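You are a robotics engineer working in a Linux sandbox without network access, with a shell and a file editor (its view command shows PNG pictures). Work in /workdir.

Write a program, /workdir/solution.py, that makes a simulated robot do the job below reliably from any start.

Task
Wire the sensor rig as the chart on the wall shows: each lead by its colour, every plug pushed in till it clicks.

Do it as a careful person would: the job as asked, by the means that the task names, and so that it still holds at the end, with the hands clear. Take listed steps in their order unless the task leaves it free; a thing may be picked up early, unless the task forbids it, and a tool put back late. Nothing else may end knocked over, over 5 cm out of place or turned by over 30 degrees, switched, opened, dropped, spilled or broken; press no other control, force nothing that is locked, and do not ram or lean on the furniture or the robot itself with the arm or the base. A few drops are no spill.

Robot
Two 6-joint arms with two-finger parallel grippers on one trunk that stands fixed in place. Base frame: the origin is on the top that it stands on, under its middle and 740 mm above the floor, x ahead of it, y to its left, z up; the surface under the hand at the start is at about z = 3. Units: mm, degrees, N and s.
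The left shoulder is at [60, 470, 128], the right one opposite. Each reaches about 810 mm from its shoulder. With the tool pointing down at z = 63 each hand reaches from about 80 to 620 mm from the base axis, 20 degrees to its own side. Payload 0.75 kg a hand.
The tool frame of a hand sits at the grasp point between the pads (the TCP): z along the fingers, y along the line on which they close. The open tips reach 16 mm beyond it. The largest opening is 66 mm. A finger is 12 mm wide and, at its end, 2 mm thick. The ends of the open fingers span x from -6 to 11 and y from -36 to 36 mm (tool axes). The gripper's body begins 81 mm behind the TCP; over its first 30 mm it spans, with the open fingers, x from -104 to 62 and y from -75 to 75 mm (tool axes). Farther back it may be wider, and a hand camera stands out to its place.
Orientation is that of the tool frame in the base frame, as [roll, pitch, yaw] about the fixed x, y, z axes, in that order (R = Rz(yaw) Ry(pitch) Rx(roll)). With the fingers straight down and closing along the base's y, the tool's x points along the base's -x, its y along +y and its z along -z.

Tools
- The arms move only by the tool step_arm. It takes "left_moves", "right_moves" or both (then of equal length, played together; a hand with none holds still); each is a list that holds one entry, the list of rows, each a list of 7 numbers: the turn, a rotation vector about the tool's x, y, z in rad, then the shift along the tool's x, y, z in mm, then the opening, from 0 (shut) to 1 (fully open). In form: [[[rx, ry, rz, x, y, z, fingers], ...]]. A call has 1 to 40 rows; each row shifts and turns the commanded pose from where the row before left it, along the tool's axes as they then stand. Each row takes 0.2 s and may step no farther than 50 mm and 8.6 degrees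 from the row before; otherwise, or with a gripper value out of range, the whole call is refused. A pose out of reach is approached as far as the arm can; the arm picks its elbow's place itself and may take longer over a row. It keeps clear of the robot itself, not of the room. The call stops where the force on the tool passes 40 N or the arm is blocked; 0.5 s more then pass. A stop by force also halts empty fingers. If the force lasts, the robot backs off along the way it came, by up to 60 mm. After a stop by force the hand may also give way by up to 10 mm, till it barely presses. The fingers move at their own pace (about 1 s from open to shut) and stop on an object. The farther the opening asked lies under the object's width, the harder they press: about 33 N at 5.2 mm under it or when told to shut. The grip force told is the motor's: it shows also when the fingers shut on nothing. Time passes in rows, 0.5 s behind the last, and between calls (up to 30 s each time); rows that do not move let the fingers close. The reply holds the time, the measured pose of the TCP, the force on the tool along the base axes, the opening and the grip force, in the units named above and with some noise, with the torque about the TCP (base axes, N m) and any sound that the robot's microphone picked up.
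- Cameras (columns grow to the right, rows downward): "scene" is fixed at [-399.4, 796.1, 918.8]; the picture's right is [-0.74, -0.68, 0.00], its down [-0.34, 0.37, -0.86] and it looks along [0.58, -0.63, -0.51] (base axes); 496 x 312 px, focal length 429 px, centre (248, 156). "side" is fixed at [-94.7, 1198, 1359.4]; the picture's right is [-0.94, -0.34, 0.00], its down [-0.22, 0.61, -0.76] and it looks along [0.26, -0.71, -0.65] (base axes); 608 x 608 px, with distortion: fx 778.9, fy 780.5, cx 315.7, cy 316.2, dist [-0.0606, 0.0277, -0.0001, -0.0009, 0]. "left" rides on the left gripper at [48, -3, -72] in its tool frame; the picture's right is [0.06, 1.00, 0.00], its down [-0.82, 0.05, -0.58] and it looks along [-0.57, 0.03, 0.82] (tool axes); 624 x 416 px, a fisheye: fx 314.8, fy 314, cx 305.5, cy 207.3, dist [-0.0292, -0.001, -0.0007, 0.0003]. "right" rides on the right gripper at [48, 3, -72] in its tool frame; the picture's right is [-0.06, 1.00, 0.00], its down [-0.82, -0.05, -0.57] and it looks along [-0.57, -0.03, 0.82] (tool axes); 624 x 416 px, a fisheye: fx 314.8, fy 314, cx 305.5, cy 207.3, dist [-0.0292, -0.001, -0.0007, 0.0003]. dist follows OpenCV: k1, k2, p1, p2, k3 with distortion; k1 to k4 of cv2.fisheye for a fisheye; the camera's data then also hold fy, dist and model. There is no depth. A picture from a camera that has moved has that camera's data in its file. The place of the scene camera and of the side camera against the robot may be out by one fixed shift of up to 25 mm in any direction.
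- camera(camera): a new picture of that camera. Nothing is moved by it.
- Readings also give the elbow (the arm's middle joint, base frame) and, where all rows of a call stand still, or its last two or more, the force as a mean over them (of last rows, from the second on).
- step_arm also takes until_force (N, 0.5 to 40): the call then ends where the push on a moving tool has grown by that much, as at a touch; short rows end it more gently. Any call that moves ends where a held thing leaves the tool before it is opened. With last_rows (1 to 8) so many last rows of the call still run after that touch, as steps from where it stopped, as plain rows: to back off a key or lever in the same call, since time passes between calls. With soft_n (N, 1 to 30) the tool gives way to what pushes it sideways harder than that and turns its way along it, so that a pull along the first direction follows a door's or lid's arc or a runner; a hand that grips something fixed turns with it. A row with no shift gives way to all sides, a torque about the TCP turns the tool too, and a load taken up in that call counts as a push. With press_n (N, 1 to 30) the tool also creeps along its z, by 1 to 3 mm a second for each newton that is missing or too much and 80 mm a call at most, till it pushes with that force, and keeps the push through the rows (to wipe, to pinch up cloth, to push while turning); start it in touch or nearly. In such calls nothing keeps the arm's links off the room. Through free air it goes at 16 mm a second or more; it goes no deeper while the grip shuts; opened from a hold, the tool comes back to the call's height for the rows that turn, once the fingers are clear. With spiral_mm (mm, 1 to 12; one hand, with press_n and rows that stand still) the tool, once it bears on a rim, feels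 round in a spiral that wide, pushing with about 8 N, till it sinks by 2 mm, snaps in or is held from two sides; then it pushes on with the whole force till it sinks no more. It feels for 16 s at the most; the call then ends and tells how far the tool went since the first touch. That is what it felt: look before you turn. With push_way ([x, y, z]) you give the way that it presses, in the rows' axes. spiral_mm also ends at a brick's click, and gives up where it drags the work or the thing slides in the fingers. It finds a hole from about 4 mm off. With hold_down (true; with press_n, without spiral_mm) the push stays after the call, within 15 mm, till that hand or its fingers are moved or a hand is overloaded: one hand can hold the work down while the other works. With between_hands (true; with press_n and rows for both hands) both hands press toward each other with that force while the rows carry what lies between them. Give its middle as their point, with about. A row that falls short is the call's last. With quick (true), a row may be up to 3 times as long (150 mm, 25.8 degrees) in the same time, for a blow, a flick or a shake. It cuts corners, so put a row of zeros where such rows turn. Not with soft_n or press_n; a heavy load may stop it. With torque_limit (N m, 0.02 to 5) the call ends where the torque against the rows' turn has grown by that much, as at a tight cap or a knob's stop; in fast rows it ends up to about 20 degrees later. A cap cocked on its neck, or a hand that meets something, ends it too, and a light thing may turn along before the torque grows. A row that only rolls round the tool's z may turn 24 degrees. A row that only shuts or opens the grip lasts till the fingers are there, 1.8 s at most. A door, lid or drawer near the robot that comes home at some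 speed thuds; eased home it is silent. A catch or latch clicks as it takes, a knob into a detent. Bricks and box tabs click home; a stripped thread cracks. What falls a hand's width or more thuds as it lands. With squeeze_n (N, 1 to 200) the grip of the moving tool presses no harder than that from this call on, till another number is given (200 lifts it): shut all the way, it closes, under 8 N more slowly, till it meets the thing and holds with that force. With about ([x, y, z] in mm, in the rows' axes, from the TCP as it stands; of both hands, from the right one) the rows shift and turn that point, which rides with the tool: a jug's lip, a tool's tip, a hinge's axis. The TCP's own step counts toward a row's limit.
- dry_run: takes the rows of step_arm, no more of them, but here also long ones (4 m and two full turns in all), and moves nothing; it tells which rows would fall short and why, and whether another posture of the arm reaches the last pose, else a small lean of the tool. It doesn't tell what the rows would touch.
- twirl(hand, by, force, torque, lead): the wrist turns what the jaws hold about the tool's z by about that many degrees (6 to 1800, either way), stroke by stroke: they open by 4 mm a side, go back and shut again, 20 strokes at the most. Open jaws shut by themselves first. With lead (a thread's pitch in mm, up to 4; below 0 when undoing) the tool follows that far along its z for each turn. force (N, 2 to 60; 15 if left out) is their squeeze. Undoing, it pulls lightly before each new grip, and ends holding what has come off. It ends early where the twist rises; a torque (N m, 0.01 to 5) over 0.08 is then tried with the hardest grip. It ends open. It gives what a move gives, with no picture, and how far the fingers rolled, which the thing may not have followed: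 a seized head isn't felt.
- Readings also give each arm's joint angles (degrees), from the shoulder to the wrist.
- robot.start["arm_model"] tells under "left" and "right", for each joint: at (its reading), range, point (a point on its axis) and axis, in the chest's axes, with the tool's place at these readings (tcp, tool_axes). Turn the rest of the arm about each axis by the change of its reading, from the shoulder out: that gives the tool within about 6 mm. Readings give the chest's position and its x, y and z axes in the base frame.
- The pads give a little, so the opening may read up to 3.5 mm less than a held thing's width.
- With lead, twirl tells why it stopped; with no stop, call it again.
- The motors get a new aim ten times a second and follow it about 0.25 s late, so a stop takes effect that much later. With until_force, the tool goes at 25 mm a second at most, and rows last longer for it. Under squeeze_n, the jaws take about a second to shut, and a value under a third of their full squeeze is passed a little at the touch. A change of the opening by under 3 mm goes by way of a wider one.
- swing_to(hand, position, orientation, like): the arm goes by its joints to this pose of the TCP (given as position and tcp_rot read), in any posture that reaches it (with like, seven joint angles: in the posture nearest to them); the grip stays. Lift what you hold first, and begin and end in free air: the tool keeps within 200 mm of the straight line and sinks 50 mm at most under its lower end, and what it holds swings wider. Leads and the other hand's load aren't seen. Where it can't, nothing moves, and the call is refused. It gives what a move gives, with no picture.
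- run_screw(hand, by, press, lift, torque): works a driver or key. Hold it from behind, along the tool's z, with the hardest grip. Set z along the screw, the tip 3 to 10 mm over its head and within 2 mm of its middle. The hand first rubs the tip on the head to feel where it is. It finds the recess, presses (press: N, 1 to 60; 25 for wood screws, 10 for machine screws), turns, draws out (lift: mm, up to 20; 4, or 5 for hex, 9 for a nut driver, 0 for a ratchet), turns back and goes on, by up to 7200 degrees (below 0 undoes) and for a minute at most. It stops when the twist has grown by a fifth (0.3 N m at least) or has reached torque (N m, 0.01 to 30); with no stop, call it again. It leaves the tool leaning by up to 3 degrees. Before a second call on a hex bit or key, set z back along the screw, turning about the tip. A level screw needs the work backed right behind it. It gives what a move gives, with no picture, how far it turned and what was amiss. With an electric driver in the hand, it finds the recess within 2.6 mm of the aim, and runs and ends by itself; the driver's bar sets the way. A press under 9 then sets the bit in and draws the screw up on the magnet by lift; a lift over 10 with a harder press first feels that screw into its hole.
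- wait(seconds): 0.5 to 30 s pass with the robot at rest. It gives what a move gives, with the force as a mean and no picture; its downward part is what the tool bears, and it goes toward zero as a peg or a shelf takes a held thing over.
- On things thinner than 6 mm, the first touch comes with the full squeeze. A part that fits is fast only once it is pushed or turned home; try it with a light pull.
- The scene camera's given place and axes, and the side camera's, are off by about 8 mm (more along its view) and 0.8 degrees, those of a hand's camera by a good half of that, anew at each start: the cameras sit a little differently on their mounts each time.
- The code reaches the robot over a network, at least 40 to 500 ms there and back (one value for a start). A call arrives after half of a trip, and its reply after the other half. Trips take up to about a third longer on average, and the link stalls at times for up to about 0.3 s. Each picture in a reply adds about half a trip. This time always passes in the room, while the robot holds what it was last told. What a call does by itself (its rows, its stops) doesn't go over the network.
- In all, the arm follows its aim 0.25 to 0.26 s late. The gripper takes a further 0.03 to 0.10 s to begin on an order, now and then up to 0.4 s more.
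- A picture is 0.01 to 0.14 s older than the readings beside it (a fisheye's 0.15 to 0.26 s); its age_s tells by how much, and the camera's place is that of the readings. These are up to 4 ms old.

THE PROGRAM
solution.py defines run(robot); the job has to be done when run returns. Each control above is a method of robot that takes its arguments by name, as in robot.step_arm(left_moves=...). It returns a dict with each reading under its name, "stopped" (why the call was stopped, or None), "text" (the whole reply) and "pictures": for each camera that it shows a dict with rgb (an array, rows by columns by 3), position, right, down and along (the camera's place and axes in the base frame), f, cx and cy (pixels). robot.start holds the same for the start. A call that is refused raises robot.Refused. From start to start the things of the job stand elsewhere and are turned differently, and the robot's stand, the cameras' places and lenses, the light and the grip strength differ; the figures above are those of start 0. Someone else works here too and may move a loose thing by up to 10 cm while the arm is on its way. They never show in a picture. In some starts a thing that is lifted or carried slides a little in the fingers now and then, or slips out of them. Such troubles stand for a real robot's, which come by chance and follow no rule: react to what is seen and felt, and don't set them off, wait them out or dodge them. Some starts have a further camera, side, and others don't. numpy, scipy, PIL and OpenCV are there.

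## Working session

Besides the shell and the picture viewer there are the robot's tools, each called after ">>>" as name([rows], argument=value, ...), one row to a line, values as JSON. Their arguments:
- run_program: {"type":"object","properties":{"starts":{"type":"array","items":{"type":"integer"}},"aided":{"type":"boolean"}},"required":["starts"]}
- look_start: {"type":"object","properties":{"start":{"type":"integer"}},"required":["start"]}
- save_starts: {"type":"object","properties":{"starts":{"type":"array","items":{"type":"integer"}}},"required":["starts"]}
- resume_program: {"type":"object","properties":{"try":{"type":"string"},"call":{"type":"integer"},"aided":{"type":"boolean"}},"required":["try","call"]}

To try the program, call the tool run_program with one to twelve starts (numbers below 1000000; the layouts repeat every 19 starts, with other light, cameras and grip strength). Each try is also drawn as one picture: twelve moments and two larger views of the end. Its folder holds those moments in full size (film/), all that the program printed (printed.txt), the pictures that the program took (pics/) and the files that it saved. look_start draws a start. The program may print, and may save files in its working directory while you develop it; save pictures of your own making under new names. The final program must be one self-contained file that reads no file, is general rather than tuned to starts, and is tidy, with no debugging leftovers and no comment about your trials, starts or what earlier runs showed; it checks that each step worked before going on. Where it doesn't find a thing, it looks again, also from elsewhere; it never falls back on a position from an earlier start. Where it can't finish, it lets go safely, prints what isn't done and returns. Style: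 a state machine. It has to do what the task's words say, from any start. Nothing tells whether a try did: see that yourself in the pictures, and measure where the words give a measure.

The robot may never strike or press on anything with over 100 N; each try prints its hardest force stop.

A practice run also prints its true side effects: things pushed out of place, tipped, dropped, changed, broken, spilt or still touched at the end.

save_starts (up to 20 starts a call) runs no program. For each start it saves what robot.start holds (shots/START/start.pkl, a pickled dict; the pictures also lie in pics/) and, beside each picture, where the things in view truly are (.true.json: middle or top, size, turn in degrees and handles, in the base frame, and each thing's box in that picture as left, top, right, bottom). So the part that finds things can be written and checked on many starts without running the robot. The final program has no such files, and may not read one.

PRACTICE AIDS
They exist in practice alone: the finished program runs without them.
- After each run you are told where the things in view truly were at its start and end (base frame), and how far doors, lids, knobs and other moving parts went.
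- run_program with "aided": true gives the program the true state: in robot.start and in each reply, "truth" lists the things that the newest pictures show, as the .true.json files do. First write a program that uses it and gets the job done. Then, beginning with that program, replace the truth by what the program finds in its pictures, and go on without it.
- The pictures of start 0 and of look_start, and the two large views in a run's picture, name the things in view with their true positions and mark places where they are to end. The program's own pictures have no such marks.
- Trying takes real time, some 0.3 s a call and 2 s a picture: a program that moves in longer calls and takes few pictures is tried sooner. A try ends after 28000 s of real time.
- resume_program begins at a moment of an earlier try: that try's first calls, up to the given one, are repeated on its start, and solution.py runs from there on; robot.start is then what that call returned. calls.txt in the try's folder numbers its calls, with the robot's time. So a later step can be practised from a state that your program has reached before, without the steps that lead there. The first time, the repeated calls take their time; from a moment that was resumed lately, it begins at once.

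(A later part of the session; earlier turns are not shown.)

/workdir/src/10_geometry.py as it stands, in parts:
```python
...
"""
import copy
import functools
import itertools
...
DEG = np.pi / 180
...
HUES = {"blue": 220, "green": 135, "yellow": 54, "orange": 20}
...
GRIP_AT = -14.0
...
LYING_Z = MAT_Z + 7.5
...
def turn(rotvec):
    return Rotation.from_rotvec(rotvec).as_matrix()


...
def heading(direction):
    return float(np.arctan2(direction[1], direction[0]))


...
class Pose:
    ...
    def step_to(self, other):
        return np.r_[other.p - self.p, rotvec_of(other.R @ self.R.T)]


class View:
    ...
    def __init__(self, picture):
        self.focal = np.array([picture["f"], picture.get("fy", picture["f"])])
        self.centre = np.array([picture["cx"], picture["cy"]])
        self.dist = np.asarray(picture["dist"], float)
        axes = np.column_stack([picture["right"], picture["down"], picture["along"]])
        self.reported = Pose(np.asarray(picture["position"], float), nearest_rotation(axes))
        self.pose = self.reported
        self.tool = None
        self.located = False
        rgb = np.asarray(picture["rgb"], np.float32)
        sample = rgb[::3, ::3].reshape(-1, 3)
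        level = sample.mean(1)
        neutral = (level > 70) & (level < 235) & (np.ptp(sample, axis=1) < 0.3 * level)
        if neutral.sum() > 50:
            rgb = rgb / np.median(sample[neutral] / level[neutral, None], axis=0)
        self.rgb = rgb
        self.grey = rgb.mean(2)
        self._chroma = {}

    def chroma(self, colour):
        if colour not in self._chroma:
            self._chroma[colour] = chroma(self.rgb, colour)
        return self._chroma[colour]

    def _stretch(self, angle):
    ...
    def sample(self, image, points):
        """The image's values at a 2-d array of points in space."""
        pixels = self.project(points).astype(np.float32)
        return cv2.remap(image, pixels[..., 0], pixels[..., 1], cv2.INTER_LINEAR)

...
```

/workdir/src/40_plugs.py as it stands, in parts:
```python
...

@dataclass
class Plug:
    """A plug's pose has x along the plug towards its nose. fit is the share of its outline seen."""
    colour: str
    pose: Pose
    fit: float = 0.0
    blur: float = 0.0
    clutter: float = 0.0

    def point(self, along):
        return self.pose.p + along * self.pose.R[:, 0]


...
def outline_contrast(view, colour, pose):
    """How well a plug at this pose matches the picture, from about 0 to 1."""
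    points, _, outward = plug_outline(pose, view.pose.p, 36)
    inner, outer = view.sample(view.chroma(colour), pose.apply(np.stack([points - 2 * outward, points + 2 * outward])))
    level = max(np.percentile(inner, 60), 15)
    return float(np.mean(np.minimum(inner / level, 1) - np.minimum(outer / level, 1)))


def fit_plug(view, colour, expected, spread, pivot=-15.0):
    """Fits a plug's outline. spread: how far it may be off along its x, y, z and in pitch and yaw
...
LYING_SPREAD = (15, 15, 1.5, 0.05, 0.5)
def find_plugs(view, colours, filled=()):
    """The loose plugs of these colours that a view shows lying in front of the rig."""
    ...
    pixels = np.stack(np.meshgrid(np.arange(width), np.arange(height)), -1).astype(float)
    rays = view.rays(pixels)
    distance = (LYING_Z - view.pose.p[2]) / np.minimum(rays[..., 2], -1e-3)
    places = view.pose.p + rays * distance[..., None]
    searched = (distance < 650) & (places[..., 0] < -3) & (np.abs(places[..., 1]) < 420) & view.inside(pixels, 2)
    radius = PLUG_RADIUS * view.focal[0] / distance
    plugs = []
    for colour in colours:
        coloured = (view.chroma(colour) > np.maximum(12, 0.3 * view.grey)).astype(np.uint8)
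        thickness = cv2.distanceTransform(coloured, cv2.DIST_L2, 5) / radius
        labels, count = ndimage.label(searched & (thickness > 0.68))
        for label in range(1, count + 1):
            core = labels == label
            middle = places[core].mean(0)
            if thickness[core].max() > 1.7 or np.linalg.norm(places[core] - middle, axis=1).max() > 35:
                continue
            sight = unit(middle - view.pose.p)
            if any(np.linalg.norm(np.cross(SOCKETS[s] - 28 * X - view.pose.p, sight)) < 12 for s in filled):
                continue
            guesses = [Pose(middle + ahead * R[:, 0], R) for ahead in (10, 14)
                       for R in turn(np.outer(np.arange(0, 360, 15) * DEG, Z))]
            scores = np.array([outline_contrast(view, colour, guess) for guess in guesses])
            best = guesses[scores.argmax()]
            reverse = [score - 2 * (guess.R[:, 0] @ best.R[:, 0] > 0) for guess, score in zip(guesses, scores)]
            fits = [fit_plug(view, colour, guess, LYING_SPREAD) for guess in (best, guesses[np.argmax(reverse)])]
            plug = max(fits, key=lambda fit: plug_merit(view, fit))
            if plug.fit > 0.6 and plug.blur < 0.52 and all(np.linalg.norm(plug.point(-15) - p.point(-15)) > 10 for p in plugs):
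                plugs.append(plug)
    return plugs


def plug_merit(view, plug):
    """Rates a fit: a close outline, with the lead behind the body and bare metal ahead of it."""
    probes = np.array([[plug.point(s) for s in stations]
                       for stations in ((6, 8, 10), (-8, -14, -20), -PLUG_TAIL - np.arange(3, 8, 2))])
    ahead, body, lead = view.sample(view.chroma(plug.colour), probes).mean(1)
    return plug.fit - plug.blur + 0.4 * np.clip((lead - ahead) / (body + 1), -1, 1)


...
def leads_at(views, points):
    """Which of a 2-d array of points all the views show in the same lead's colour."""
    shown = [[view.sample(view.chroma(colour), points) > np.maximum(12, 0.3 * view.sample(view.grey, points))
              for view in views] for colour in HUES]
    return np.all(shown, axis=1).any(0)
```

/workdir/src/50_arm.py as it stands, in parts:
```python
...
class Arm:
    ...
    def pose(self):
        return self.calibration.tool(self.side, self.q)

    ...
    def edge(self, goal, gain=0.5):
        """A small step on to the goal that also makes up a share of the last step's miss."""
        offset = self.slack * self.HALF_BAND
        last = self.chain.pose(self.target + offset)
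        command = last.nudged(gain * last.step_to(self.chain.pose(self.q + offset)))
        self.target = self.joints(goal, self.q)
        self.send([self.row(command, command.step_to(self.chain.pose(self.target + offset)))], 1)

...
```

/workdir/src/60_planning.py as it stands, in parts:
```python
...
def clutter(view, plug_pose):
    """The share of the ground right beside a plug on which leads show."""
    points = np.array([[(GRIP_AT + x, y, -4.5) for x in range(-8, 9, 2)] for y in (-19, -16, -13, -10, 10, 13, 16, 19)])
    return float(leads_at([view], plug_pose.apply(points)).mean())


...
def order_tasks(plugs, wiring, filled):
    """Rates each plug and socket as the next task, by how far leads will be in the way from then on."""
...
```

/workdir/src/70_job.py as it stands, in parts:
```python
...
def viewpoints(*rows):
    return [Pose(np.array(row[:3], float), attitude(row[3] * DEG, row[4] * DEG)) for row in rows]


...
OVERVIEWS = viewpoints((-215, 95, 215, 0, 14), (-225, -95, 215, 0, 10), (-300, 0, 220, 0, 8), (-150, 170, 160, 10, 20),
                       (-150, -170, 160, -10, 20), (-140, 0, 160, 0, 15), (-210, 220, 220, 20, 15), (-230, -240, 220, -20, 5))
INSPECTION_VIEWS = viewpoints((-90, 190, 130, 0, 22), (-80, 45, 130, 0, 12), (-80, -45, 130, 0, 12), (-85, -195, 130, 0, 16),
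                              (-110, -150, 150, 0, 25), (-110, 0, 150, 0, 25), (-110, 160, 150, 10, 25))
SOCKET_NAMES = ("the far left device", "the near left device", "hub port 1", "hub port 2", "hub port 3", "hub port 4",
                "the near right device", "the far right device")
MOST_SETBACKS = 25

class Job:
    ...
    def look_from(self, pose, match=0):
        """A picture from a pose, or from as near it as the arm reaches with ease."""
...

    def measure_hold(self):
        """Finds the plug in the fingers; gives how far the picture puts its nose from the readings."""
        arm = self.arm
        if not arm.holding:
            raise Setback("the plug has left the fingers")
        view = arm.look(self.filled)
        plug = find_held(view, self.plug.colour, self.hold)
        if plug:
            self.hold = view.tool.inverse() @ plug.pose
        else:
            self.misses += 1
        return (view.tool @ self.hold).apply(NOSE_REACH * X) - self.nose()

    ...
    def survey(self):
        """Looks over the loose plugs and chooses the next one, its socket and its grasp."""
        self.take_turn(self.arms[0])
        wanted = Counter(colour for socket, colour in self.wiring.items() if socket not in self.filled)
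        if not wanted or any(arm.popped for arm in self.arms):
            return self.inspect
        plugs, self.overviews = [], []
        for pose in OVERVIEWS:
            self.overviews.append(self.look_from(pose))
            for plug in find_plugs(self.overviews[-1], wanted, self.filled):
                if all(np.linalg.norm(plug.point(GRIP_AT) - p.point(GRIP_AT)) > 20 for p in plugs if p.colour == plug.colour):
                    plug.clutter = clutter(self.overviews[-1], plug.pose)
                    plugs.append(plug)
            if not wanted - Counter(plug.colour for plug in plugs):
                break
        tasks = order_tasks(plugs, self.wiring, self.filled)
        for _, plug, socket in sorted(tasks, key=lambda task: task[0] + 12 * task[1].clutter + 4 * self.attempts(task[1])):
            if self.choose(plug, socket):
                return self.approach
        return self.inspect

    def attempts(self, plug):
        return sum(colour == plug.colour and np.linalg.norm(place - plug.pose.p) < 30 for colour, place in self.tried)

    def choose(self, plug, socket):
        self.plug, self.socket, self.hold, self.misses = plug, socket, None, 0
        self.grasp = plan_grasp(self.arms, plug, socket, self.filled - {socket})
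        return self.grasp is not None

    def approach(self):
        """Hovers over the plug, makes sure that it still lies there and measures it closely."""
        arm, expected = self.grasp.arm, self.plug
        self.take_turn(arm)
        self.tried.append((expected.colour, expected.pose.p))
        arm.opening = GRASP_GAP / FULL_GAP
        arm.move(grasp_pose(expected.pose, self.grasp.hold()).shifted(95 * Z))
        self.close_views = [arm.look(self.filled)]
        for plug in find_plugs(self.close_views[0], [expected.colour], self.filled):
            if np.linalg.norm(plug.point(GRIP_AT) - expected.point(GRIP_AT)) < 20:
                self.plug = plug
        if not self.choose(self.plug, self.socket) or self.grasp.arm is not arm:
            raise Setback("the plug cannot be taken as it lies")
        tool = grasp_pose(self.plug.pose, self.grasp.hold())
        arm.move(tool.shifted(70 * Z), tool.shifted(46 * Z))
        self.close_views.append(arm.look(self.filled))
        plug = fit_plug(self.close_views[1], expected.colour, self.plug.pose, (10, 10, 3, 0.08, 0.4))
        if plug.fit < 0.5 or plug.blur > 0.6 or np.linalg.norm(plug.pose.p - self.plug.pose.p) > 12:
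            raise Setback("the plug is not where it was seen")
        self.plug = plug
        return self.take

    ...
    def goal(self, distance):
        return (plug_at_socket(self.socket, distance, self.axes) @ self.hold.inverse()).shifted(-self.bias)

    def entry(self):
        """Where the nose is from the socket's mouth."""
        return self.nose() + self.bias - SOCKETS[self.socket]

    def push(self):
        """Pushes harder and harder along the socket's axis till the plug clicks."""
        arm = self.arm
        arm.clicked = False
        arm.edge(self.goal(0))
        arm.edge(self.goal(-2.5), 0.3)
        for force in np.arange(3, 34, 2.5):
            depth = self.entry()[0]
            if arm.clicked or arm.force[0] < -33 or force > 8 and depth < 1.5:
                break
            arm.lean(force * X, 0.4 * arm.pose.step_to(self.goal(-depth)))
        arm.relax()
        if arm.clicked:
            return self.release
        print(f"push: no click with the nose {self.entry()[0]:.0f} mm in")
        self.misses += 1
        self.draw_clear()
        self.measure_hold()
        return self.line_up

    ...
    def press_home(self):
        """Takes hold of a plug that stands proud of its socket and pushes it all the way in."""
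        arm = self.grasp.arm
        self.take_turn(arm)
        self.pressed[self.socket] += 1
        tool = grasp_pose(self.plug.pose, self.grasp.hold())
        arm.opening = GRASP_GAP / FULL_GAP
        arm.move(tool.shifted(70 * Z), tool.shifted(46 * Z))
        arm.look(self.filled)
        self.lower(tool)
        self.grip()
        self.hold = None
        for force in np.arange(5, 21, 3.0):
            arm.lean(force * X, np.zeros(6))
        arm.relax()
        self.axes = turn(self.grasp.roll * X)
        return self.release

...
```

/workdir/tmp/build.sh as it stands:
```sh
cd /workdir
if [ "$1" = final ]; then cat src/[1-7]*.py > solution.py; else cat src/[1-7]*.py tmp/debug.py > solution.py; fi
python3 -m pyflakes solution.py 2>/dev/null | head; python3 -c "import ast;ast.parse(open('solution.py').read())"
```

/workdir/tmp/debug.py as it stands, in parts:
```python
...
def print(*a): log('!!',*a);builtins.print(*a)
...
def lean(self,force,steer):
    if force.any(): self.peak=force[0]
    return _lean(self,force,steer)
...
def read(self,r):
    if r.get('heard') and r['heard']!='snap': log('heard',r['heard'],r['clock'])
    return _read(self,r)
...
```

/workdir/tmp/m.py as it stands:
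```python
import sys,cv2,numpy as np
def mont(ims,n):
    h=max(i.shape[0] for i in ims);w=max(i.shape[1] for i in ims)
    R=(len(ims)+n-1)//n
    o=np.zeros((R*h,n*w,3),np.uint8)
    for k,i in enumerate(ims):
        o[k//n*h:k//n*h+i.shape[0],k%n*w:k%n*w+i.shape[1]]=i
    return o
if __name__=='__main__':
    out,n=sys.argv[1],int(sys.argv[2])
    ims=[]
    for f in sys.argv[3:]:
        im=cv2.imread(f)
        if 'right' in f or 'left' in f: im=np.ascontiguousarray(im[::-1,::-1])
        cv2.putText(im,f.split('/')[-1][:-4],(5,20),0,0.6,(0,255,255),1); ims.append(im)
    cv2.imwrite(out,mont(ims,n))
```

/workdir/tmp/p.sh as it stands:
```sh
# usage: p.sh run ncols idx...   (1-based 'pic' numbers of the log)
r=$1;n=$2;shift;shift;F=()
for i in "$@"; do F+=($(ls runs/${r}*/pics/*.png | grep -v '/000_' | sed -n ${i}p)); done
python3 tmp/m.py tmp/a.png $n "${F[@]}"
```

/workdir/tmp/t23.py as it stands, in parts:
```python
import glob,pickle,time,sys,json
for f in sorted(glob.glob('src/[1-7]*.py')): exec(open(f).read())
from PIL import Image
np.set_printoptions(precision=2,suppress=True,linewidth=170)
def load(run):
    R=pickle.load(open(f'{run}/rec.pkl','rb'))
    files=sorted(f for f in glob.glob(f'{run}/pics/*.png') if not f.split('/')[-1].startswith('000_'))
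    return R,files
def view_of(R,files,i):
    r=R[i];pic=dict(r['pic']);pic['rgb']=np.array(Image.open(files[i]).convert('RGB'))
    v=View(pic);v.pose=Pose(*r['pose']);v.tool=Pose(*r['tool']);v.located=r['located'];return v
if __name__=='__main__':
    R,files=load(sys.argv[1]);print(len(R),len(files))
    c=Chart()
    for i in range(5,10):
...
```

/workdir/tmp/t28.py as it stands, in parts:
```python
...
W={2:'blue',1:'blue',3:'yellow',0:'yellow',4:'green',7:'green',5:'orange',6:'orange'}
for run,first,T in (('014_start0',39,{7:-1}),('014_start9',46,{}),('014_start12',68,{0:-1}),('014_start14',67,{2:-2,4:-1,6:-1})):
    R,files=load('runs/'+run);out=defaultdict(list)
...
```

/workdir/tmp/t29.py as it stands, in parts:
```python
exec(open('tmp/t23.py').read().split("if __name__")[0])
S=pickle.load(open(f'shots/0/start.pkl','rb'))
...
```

```bash
cd /workdir && python3 tmp/s.py 016
```

```text
== runs/016_start1
 find_rig pic5 read_chart pic6
pic7 b(-131,150) h1>2 r c0.0 f0.94 g13.7 P[9. -0.5 1.1]F18
pic12 b(-132,237) h35>1 r c0.0 f0.94 g13.1 P[9. -0.4 0.1]F16
pic17 y(-170,104) h28>0 r c1.0 f0.89 g13.9 P[10. -0.6 0.4]F16
pic22 y(-127,12) h-36>3 r c0.0 f0.94 g13.2 P[8.4 -1. 0.4]F18
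pic27 o(-57,-160) h-7>5 r c0.0 f0.94 g13.3 P[8.4 -0.4 2.6]F20
pic33 g(-200,-12) h14>4 r c0.0 f0.94 g14.0 P[8.8 -0.3 2.1]F20
pic38 o(-69,-246) h-23>6 r c0.0 f0.94 g12.9 P[8.6 -0.6 1.9]F23
pic43 g(-173,-131) h-54>7 r c0.0 f0.94 g13.2 P[9.9 -0.2 2.8]F23
pic47 survey 1:0.1 0:0.6 2:0.1 4:None 3:-1.1 4:-0.3 3:None 5:-0.5 7:0.1 6:-0.1 2:0.6 1:0.1 0:None inspect <The rig is wired as the chart shows.>
== runs/016_start12
 find_rig pic5 read_chart pic6
pic9 g(-57,-33) h-12>7 r c0.0 f0.96 g13.8 P[10.7 0.2 3.4]F26
pic15 g(-48,36) h52>4 r c0.0 f0.93 g14.2 P[10.9 -0.2 3.1]F23
pic21 b(-160,161) h-32>2 r c0.0 f0.96 g14.0 P[9.3 -0.1 0.7]F18
pic27 b(-112,234) h32>1 r c0.0 f0.94 g13.2 P[9.7 0.1 0.7]F18
pic33 y(-212,12) h15>0 r c0.9 f0.94 g14.2 P[8.7 -0.2 -0.2]F13
pic39 y(-196,-86) h-72>3 r c0.0 f0.92 g13.1 P[9. -0.4 0.4]F18
pic45 o(-65,-73) h-7>5 r c0.0 f0.96 g14.1 P[9. -0.4 2.7]F20
pic50 o(-75,-161) h-7>6 r c0.0 f0.94 g13.2 P[9.6 -0.4 2.6]F23
pic54 survey 1:0.4 0:-1.3 2:-0.6 4:0.7 3:-1.4 4:-0.4 3:None 5:-0.6 7:0.6 6:0.2 2:-1.9 1:1.5 0:None inspect press_home <press_home: stopped in row 4 (right hand): the arm was blocked; the co> recover let_go
pic60 survey 1:0.1 0:0.4 2:-0.5 4:None 3:-1.4 4:-0.4 3:None 5:-0.2 7:0.5 6:0.1 inspect press_home
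pic65 survey 1:0.4 0:0.8 2:-0.8 4:None 3:-0.6 4:0.1 3:None 5:-0.4 7:0.5 6:0.0 2:None 1:1.3 0:None inspect <The rig is wired as the chart shows.>
== runs/016_start14
 find_rig pic5 read_chart pic8
pic10 g(-56,-50) h7>4 r c0.0 f0.94 g13.8 P[9.1 -0.1 1.2]F23
pic22 b(-59,159) h-4>2 r c0.0 f0.94 g14.0 P[8.9 -0.4 2.2]F20
pic34 b(-54,244) h17>1 r c0.0 f0.94 g13.4 P[9.1 -0.1 1.1]F18
pic46 g(-45,-137) h5>7 r c0.0 f0.94 g13.1 P[9.6 0.4 3.3]F28
pic52 y(-172,72) h-8>0 r c1.0 f0.71 g13.8 P[9.7 -1.2 2.2]F18
pic58 y(-184,-9) h-77>3 r c0.0 f0.96 g13.1 P[9. -0.5 1.4]F20
pic63 o(-205,-80) h-20>5 r c0.0 f0.94 g13.9 P[8.5 -0.4 2.7]F18
pic69 o(-239,-183) h-76>6 r c0.0 f0.94 g13.2 P[9.8 -0.3 2.9]F26
pic73 survey 1:0.3 0:0.7 2:-3.0 4:None 3:-0.6 4:-0.2 3:None 5:-0.4 7:0.2 6:0.4 2:-2.3 1:1.0 0:None inspect press_home
pic79 survey 1:0.0 0:0.4 2:-0.2 4:None 3:-0.8 4:-0.2 3:None 5:-0.3 7:0.4 6:0.1 2:-0.5 1:0.4 0:None inspect <The rig is wired as the chart shows.>
== runs/016_start2
 find_rig pic5 read_chart pic6
pic8 g(-51,-49) h-9>4 r c0.0 f0.94 g14.2 P[9.5 -0.8 2.2]F20
pic13 y(-134,26) h31>3 r c0.0 f0.94 g13.8 P[9.4 -1.1 1.]F18
pic18 y(-174,92) h35>0 r c0.9 f0.94 <# back 36 gap 26 err [-1.3  0.4 -1. ]> g13.2 P[8.8 -0.1 0.2]F13
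pic23 b(-64,104) h8>2 r c0.0 f0.94 g13.6 P[9.7 -0.6 2.1]F18
pic28 b(-84,188) h13>1 r c0.0 f0.93 g13.1 P[10.2 -0.4 0.5]F18
pic33 o(-43,-252) h2>5 r p27 r0 b0 c1.4 f0.96 g14.1 P[10.2 -0.3 3.7]F20
pic39 g(-66,-135) h-11>7 r c0.0 f0.90 <# back 36 gap 26 err [-1.3  0.6 -1.6]> g12.9 P[10.3 -0. 2.9]F26
pic44 o(-43,-157) h-21>6 r c0.0 f0.94 g13.4 L[-53.2, -1.9, 31.6] P[10.5 -0.5 1.8]F20
pic49 survey 1:1.5 0:-1.1 2:0.0 4:-0.3 3:-0.8 4:-0.2 3:-0.4 5:-0.2 7:0.6 6:-0.0 2:0.5 1:1.1 0:-0.7 inspect <The rig is wired as the chart shows.>
== runs/016_start3
 find_rig pic5 read_chart pic7
pic8 y(-129,27) h-29>3 r c0.0 f0.94 g14.2 P[10.1 -0.7 1.9]F20
pic13 b(-112,163) h-11>2 r c0.0 f0.94 g13.9 P[10.3 -0.7 1.6]F18
pic18 b(-96,248) h27>1 r c0.0 f0.94 g13.1 P[9.8 -0.3 0.6]F16
pic23 y(-84,106) h-12>0 r c0.9 f0.94 g13.1 P[10.6 -0.3 0.1]F16
pic28 g(-71,-68) h19>4 r p27 r0 b0 c0.8 f0.94 g13.9 P[9.6 -0.3 2.9]F23
pic33 g(-43,-152) h4>7 r c0.4 f0.96 g13.2 P[10.5 0.3 2.9]F26
pic45 o(-186,-183) h-10>6 r c0.0 f0.94 g14.1 P[9.8 0.2 2.4]F23
pic50 o(-170,-68) h47>5 r p27 r0 b0 c1.2 f0.71 g13.4 P[10.6 -0.3 1.4]F23
pic54 survey 1:0.9 0:0.3 2:-0.0 4:None 3:0.1 4:-0.6 3:None 5:0.4 7:0.1 6:0.3 inspect <The rig is wired as the chart shows.>
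== runs/016_start5
 find_rig pic5 read_chart pic8
pic9 y(-189,37) h-19>3 r c0.0 f0.94 g14.1 P[9.6 -0.1 2.5]F18
pic14 y(-157,106) h16>0 r c0.7 f0.94 g13.9 P[9.7 -0.4 1.]F18
pic19 b(-75,174) h30>1 r c0.0 f0.96 g13.9 P[9.2 0.1 0.8]F16
pic24 b(-31,100) h30>2 r c0.0 f0.94 g13.9 P[9.1 0.2 2.9]F18
pic29 g(-117,-74) h-4>4 r c0.0 f0.94 g14.3 P[9. -0.3 1.3]F18
pic34 g(-122,-167) h-35>7 r c0.0 f0.93 g13.4 P[10.5 0.9 3.9]F26
pic39 o(-148,-153) h-28>5 r c0.0 f0.94 g13.9 P[9.3 -0.6 2.7]F20
pic44 o(-214,-204) h-67>6 r c0.0 f0.94 g13.1 P[9.3 0. 2.]F20
pic48 survey 1:0.1 0:-0.3 2:0.3 4:0.2 3:0.1 4:-0.2 3:None 5:-0.0 7:0.2 6:0.1 2:0.2 1:1.4 0:None inspect <The rig is wired as the chart shows.>
```

```bash
cd /workdir && grep -n -B3 -A3 blocked runs/016_start12/log.txt | cut -c1-200; ls runs/016_start12/pics/*.png | sed -n '63,66p'; grep -n "^3[3-6][0-9] " runs/016_start12/calls.txt | cut -d: -f2 | tr '\n' ';'; ls runs/016_start12/film
```

```text
56-  in socket 0 None
57-574s pic59 inspect 
58-600s pic60 press_home 
59:!! press_home: stopped in row 4 (right hand): the arm was blocked; the commanded pose is now the measured one
60-602s pic60 recover 
61-606s pic60 let_go 
62-606s pic60 survey 
runs/016_start12/pics/399_right.png
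runs/016_start12/pics/401_right.png
runs/016_start12/pics/420_right.png
runs/016_start12/pics/424_right.png
330 536.4 s step_arm;331 538.0 s step_arm;332 539.6 s step_arm;333 541.0 s step_arm;334 542.7 s step_arm;335 544.2 s step_arm;336 545.7 s step_arm;337 547.2 s step_arm;338 549.1 s step_arm;339 551.4 s step_arm;340 553.5 s step_arm;341 555.3 s step_arm;342 558.8 s step_arm;343 559.3 s camera;344 561.3 s step_arm;345 563.9 s step_arm;346 564.2 s camera;347 566.6 s step_arm;348 567.0 s camera;349 569.8 s step_arm;350 570.2 s camera;351 574.2 s step_arm;352 574.6 s camera;353 577.5 s step_arm;354 577.9 s camera;355 580.9 s step_arm;356 582.2 s step_arm;357 583.6 s step_arm;358 584.9 s step_arm;359 586.3 s step_arm;360 587.6 s step_arm;361 589.6 s step_arm;362 591.5 s step_arm;363 593.2 s step_arm;364 594.9 s step_arm;365 596.6 s step_arm;366 598.3 s step_arm;367 599.9 s step_arm;368 601.7 s step_arm;369 603.6 s step_arm;00_0s.png
01_24s.png
02_61s.png
03_84s.png
04_125s.png
05_157s.png
06_217s.png
07_272s.png
08_378s.png
09_468s.png
10_613s.png
11_674s.png
```

```bash
cd /workdir && cat > tmp/t30.py <<'E'
src=open('tmp/t23.py').read().split("if __name__")[0].replace("exec(open(f).read())","exec(open(f).read().replace('plug.fit > 0.6 and plug.blur < 0.52','plug.fit > 0.2').replace('thickness > 0.68','thickness > '+sys.argv[1]))")
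exec(src)
for run,idx,c in (('016_start14',range(14,22),'orange'),('016_start3',range(37,45),'orange'),('014_start12',range(33,41),'yellow')):
    R,files=load('runs/'+run)
    for i in idx:
        v=view_of(R,files,i);print(run,i+1,[(np.round(p.pose.p[:2]).astype(int).tolist(),round(heading(p.pose.R[:,0])/DEG),round(float(p.fit),2),round(float(p.blur),2)) for p in find_plugs(v,[c],R[i]['filled'])])
E
python3 tmp/t30.py 0.68;  bash tmp/p.sh 016_start3 3 39 40 42
```

```text
016_start14 15 [([-217, -75], -15, 0.46, 0.48), ([-234, -160], -20, 0.58, 0.15)]
016_start14 16 [([-234, -159], -20, 0.76, 0.12), ([-236, -70], 168, 0.56, 0.51)]
016_start14 17 [([-234, -160], -20, 0.96, 0.13), ([-217, -75], -16, 0.49, 0.53)]
016_start14 18 []
016_start14 19 []
016_start14 20 []
016_start14 21 []
016_start14 22 [([-233, -158], -19, 0.38, 0.12)]
016_start3 38 [([-181, -99], -12, 0.53, 0.43), ([-186, -183], -10, 0.97, 0.15)]
016_start3 39 [([-186, -183], -10, 0.96, 0.15), ([-181, -98], -10, 0.53, 0.37)]
016_start3 40 [([-186, -183], -9, 0.96, 0.13), ([-180, -99], -15, 0.69, 0.57)]
016_start3 41 []
016_start3 42 []
016_start3 43 [([-186, -183], -10, 0.35, 0.12), ([9, 366], -1, 0.31, 0.32)]
016_start3 44 []
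016_start3 45 [([-181, -99], -5, 0.57, 0.54), ([-186, -184], -10, 0.97, 0.14)]
014_start12 34 [([-141, -72], -88, 0.43, 0.58)]
014_start12 35 [([-139, -42], 51, 0.29, 0.41), ([-143, -80], -125, 0.43, 0.39)]
014_start12 36 [([-139, -79], -84, 0.64, 0.56)]
014_start12 37 []
014_start12 38 [([-139, -78], -82, 0.31, 0.27)]
014_start12 39 [([-138, -50], 39, 0.29, 0.37), ([-145, -83], -140, 0.32, 0.42)]
014_start12 40 [([-7, 250], 164, 0.39, 0.46)]
014_start12 41 [([-139, -74], -81, 0.76, 0.37)]
```

View /workdir/tmp/a.png

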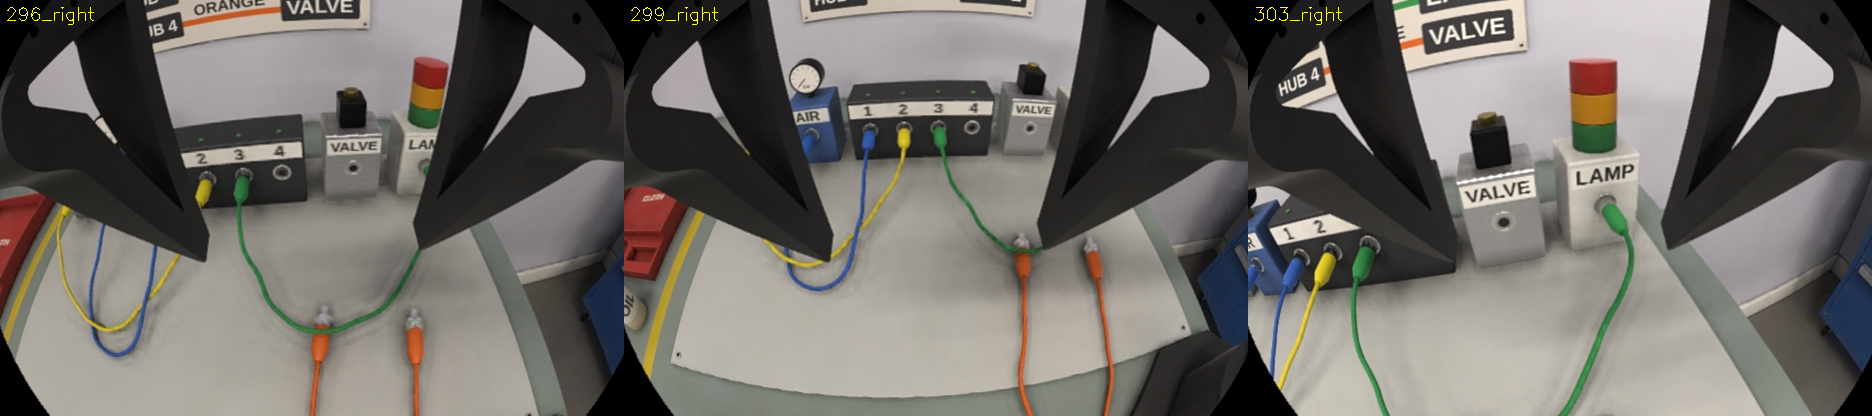

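```bash
cd /workdir && python3 - <<'E'
p='src/10_geometry.py';s=open(p).read()
s=s.replace('''        self._chroma = {}

    def chroma(self, colour):
        if colour not in self._chroma:
            self._chroma[colour] = chroma(self.rgb, colour)
        return self._chroma[colour]
''','''
    @functools.cached_property
    def chroma(self):
        return {colour: chroma(self.rgb, colour) for colour in HUES}

    @functools.cached_property
    def mended(self):
        """Each colour's strength, carried on under the leads of other colours that cross it."""
        size = int(np.clip(3400 / (self.pose.p[2] - LYING_Z), 9, 37)) | 1
        disc, margin = [cv2.getStructuringElement(cv2.MORPH_ELLIPSE, (n, n)) for n in (size, 5 + size // 20 * 2)]
        mended = {}
        for colour, own in self.chroma.items():
            others = np.max([self.chroma[other] for other in HUES if other != colour], axis=0)
            covered = cv2.dilate(is_coloured(others, self.grey).astype(np.uint8), margin)
            mended[colour] = np.where(covered, cv2.morphologyEx(own, cv2.MORPH_CLOSE, disc), own)
        return mended
''')
s=s.replace('''@dataclass
class Edges:''','''def is_coloured(strength, grey):
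    return strength > np.maximum(12, 0.3 * grey)


@dataclass
class Edges:''')
open(p,'w').write(s)
p='src/40_plugs.py';s=open(p).read()
s=s.replace("view.sample(view.chroma(colour), points) > np.maximum(12, 0.3 * view.sample(view.grey, points))","is_coloured(view.sample(view.chroma[colour], points), view.sample(view.grey, points))")
s=s.replace("(view.chroma(colour) > np.maximum(12, 0.3 * view.grey)).astype","is_coloured(view.mended[colour], view.grey).astype")
s=s.replace("view.chroma(colour)","view.mended[colour]").replace("view.chroma(plug.colour)","view.mended[plug.colour]")
open(p,'w').write(s)
E
python3 tmp/t30.py 0.68
```

```text
016_start14 15 [([-205, -80], -20, 0.92, 0.37), ([-234, -160], -20, 0.58, 0.15)]
016_start14 16 [([-234, -159], -20, 0.76, 0.12), ([-205, -79], -20, 0.92, 0.32)]
016_start14 17 [([-234, -160], -20, 0.96, 0.13), ([-205, -80], -20, 0.94, 0.3)]
016_start14 18 []
016_start14 19 []
016_start14 20 []
016_start14 21 []
016_start14 22 [([-233, -158], -19, 0.38, 0.12), ([-205, -79], -20, 0.46, 0.43)]
016_start3 38 [([-172, -100], -9, 0.89, 0.2), ([-186, -183], -10, 0.97, 0.15)]
016_start3 39 [([-186, -183], -10, 0.96, 0.15), ([-172, -100], -10, 0.82, 0.2)]
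016_start3 40 [([-186, -183], -9, 0.96, 0.13), ([-202, -95], 170, 0.76, 0.49)]
016_start3 41 []
016_start3 42 []
016_start3 43 [([-186, -183], -10, 0.35, 0.12), ([9, 366], -1, 0.31, 0.32)]
016_start3 44 []
016_start3 45 [([-172, -102], -10, 0.83, 0.33), ([-186, -184], -10, 0.97, 0.14)]
014_start12 34 [([-139, -83], -82, 0.79, 0.38)]
014_start12 35 [([-139, -81], -82, 0.76, 0.35)]
014_start12 36 [([-139, -82], -84, 0.76, 0.35)]
014_start12 37 []
014_start12 38 []
014_start12 39 [([-139, -82], -81, 0.78, 0.37)]
014_start12 40 [([-7, 250], 164, 0.39, 0.46)]
014_start12 41 [([-139, -74], -82, 0.76, 0.32)]
```

```bash
cd /workdir && python3 - <<'E'
p='src/40_plugs.py';s=open(p).read()
a=s.index("            scores = np.array([outline_contrast");b=s.index("def plug_merit(")
s=s[:a]+'''            fits = [fit_plug(view, colour, max(guesses, key=lambda guess: outline_contrast(view, colour, guess)), LYING_SPREAD)]
            fits += [fit_plug(view, colour, fits[0].pose @ Pose(-length * X, turn(np.pi * Z)), LYING_SPREAD) for length in (26, 32)]
            for fit in fits:
                fit.merit = plug_merit(view, fit)
            plugs += [fit for fit in fits if fit.fit > 0.45 and fit.merit > 0.1]
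    return distinct(plugs)


def distinct(plugs):
    """The best sighting of each plug, best first."""
    kept = []
    for plug in sorted(plugs, key=lambda plug: -plug.merit):
        if all(np.linalg.norm(plug.point(GRIP_AT) - other.point(GRIP_AT)) > 22 for other in kept if other.colour == plug.colour):
            kept.append(plug)
    return kept


'''+s[b:]
s=s.replace("    clutter: float = 0.0\n","    merit: float = 0.0\n    clutter: float = 0.0\n")
open(p,'w').write(s)
E
cat > tmp/t30.py <<'E'
exec(open('tmp/t23.py').read().split("if __name__")[0])
for run,idx,c in (('016_start14',range(14,22),'orange'),('016_start3',range(37,45),'orange'),('014_start12',range(33,41),'yellow'),('014_start14',range(55,58),'green'),('013_start0',(31,32,36),'blue')):
    R,files=load('runs/'+run)
    for i in idx:
        v=view_of(R,files,i);print(run,i+1,[(np.round(p.pose.p[:2]).astype(int).tolist(),round(heading(p.pose.R[:,0])/DEG),round(float(p.fit),2),round(float(p.merit),2)) for p in find_plugs(v,[c],R[i]['filled'])])
E
python3 tmp/t30.py | grep -v '\[\]'
```

```text
016_start14 15 [([-205, -80], -20, 0.92, 0.92), ([-234, -160], -20, 0.58, 0.71)]
016_start14 16 [([-205, -79], -20, 0.92, 1.0), ([-234, -159], -20, 0.76, 0.65)]
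016_start14 17 [([-234, -160], -20, 0.96, 1.14), ([-205, -80], -20, 0.94, 1.05)]
016_start3 38 [([-186, -183], -10, 0.97, 1.13), ([-172, -100], -9, 0.89, 1.06)]
016_start3 39 [([-186, -183], -10, 0.96, 1.18), ([-172, -100], -10, 0.82, 1.01)]
016_start3 40 [([-186, -183], -9, 0.96, 1.14), ([-172, -100], -9, 0.82, 0.82)]
016_start3 45 [([-186, -184], -10, 0.97, 1.19), ([-172, -102], -10, 0.83, 0.87)]
014_start12 34 [([-139, -83], -82, 0.79, 0.77)]
014_start12 35 [([-139, -81], -82, 0.78, 0.82)]
014_start12 36 [([-139, -82], -84, 0.76, 0.83)]
014_start12 39 [([-139, -82], -81, 0.78, 0.81)]
014_start12 41 [([-139, -74], -82, 0.76, 0.84)]
014_start14 56 [([-45, -141], -35, 0.49, 0.43)]
014_start14 57 [([-44, -149], -50, 0.81, 0.42), ([-25, 0], 172, 0.46, 0.21)]
014_start14 58 [([-46, -148], -54, 0.94, 1.06)]
013_start0 32 [([-47, 163], 18, 0.81, 0.63)]
013_start0 33 [([-48, 163], 18, 0.72, 0.48)]
013_start0 37 [([-56, 41], -2, 0.96, 1.02), ([-84, 61], 8, 0.9, 0.89)]
```

```bash
cd /workdir && python3 - <<'E'
p='src/70_job.py';s=open(p).read()
a=s.index("        plugs, self.overviews = [], []");b=s.index("    def attempts(self, plug):")
s=s[:a]+'''        tasks = order_tasks(self.look_for_plugs(wanted), self.wiring, self.filled)
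        for _, plug, socket in sorted(tasks, key=lambda task: task[0] + self.doubt(task[1])):
            if self.choose(plug, socket):
                return self.approach
        return self.inspect

'''+s[b:]
a=s.index("    def attempts(self, plug):");b=s.index("    def approach(self):")
helpers=s[a:b];s=s[:a]+s[b:]
s=s.replace("    def measure_hold(self):",'''    def look_for_plugs(self, wanted):
        """Looks from one place after another till all wanted plugs are seen well, else adds doubtful ones."""
        plugs, self.overviews = [], []
        for pose in OVERVIEWS:
            view = self.look_from(pose)
            self.overviews.append(view)
            for plug in find_plugs(view, wanted, self.filled):
                plug.clutter = clutter(view, plug.pose)
                plugs = distinct(plugs + [plug])
            missing = wanted - Counter(plug.colour for plug in plugs if plug.merit > SURE)
            if not missing:
                break
        return [plug for plug in plugs if plug.merit > SURE or missing[plug.colour]]

    def doubt(self, plug):
        return 12 * plug.clutter + 4 * self.attempts(plug) + 3 * (plug.merit < SURE)

'''+helpers+"    def measure_hold(self):")
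s=s.replace("MOST_SETBACKS = 25","SURE = 0.6\nMOST_SETBACKS = 25")
s=s.replace('''            if np.linalg.norm(plug.point(GRIP_AT) - expected.point(GRIP_AT)) < 20:
''','''            if np.linalg.norm(plug.point(GRIP_AT) - expected.point(GRIP_AT)) < 20 and plug.merit > min(SURE, expected.merit):
''')
s=s.replace('''        arm.edge(self.goal(0))
        arm.edge(self.goal(-2.5), 0.3)
        for force in np.arange(3, 34, 2.5):
            depth = self.entry()[0]
            if arm.clicked or arm.force[0] < -33 or force > 8 and depth < 1.5:
                break
            arm.lean(force * X, 0.4 * arm.pose.step_to(self.goal(-depth)))
''','''        with contextlib.suppress(Setback):
            arm.edge(self.goal(0))
            arm.edge(self.goal(-2.5), 0.3)
            for force in np.arange(3, 34, 2.5):
                depth = self.entry()[0]
                if arm.clicked or arm.force[0] < -33 or force > 8 and depth < 1.5:
                    break
                arm.lean(force * X, 0.4 * arm.pose.step_to(self.goal(-depth)))
''')
s=s.replace('''        for force in np.arange(5, 21, 3.0):
            arm.lean(force * X, np.zeros(6))
''','''        with contextlib.suppress(Setback):
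            for force in np.arange(5, 21, 3.0):
                arm.lean(force * X, np.zeros(6))
''')
a=s.index('INSPECTION_VIEWS =');b=s.index('SOCKET_NAMES')
s=s[:a]+'''INSPECTION_VIEWS = viewpoints((-95, 200, 135, 0, 24), (-90, 45, 135, 0, 20), (-90, -45, 135, 0, 20), (-90, -195, 135, 0, 20),
                              (-110, -150, 150, 0, 28), (-110, 0, 150, 0, 28), (-110, 160, 150, 10, 28))
'''+s[b:]
open(p,'w').write(s)
p='src/10_geometry.py';s=open(p).read()
s=s.replace("import copy\n","import contextlib\nimport copy\n")
open(p,'w').write(s)
E
bash tmp/build.sh
```

```text
(no output)
```

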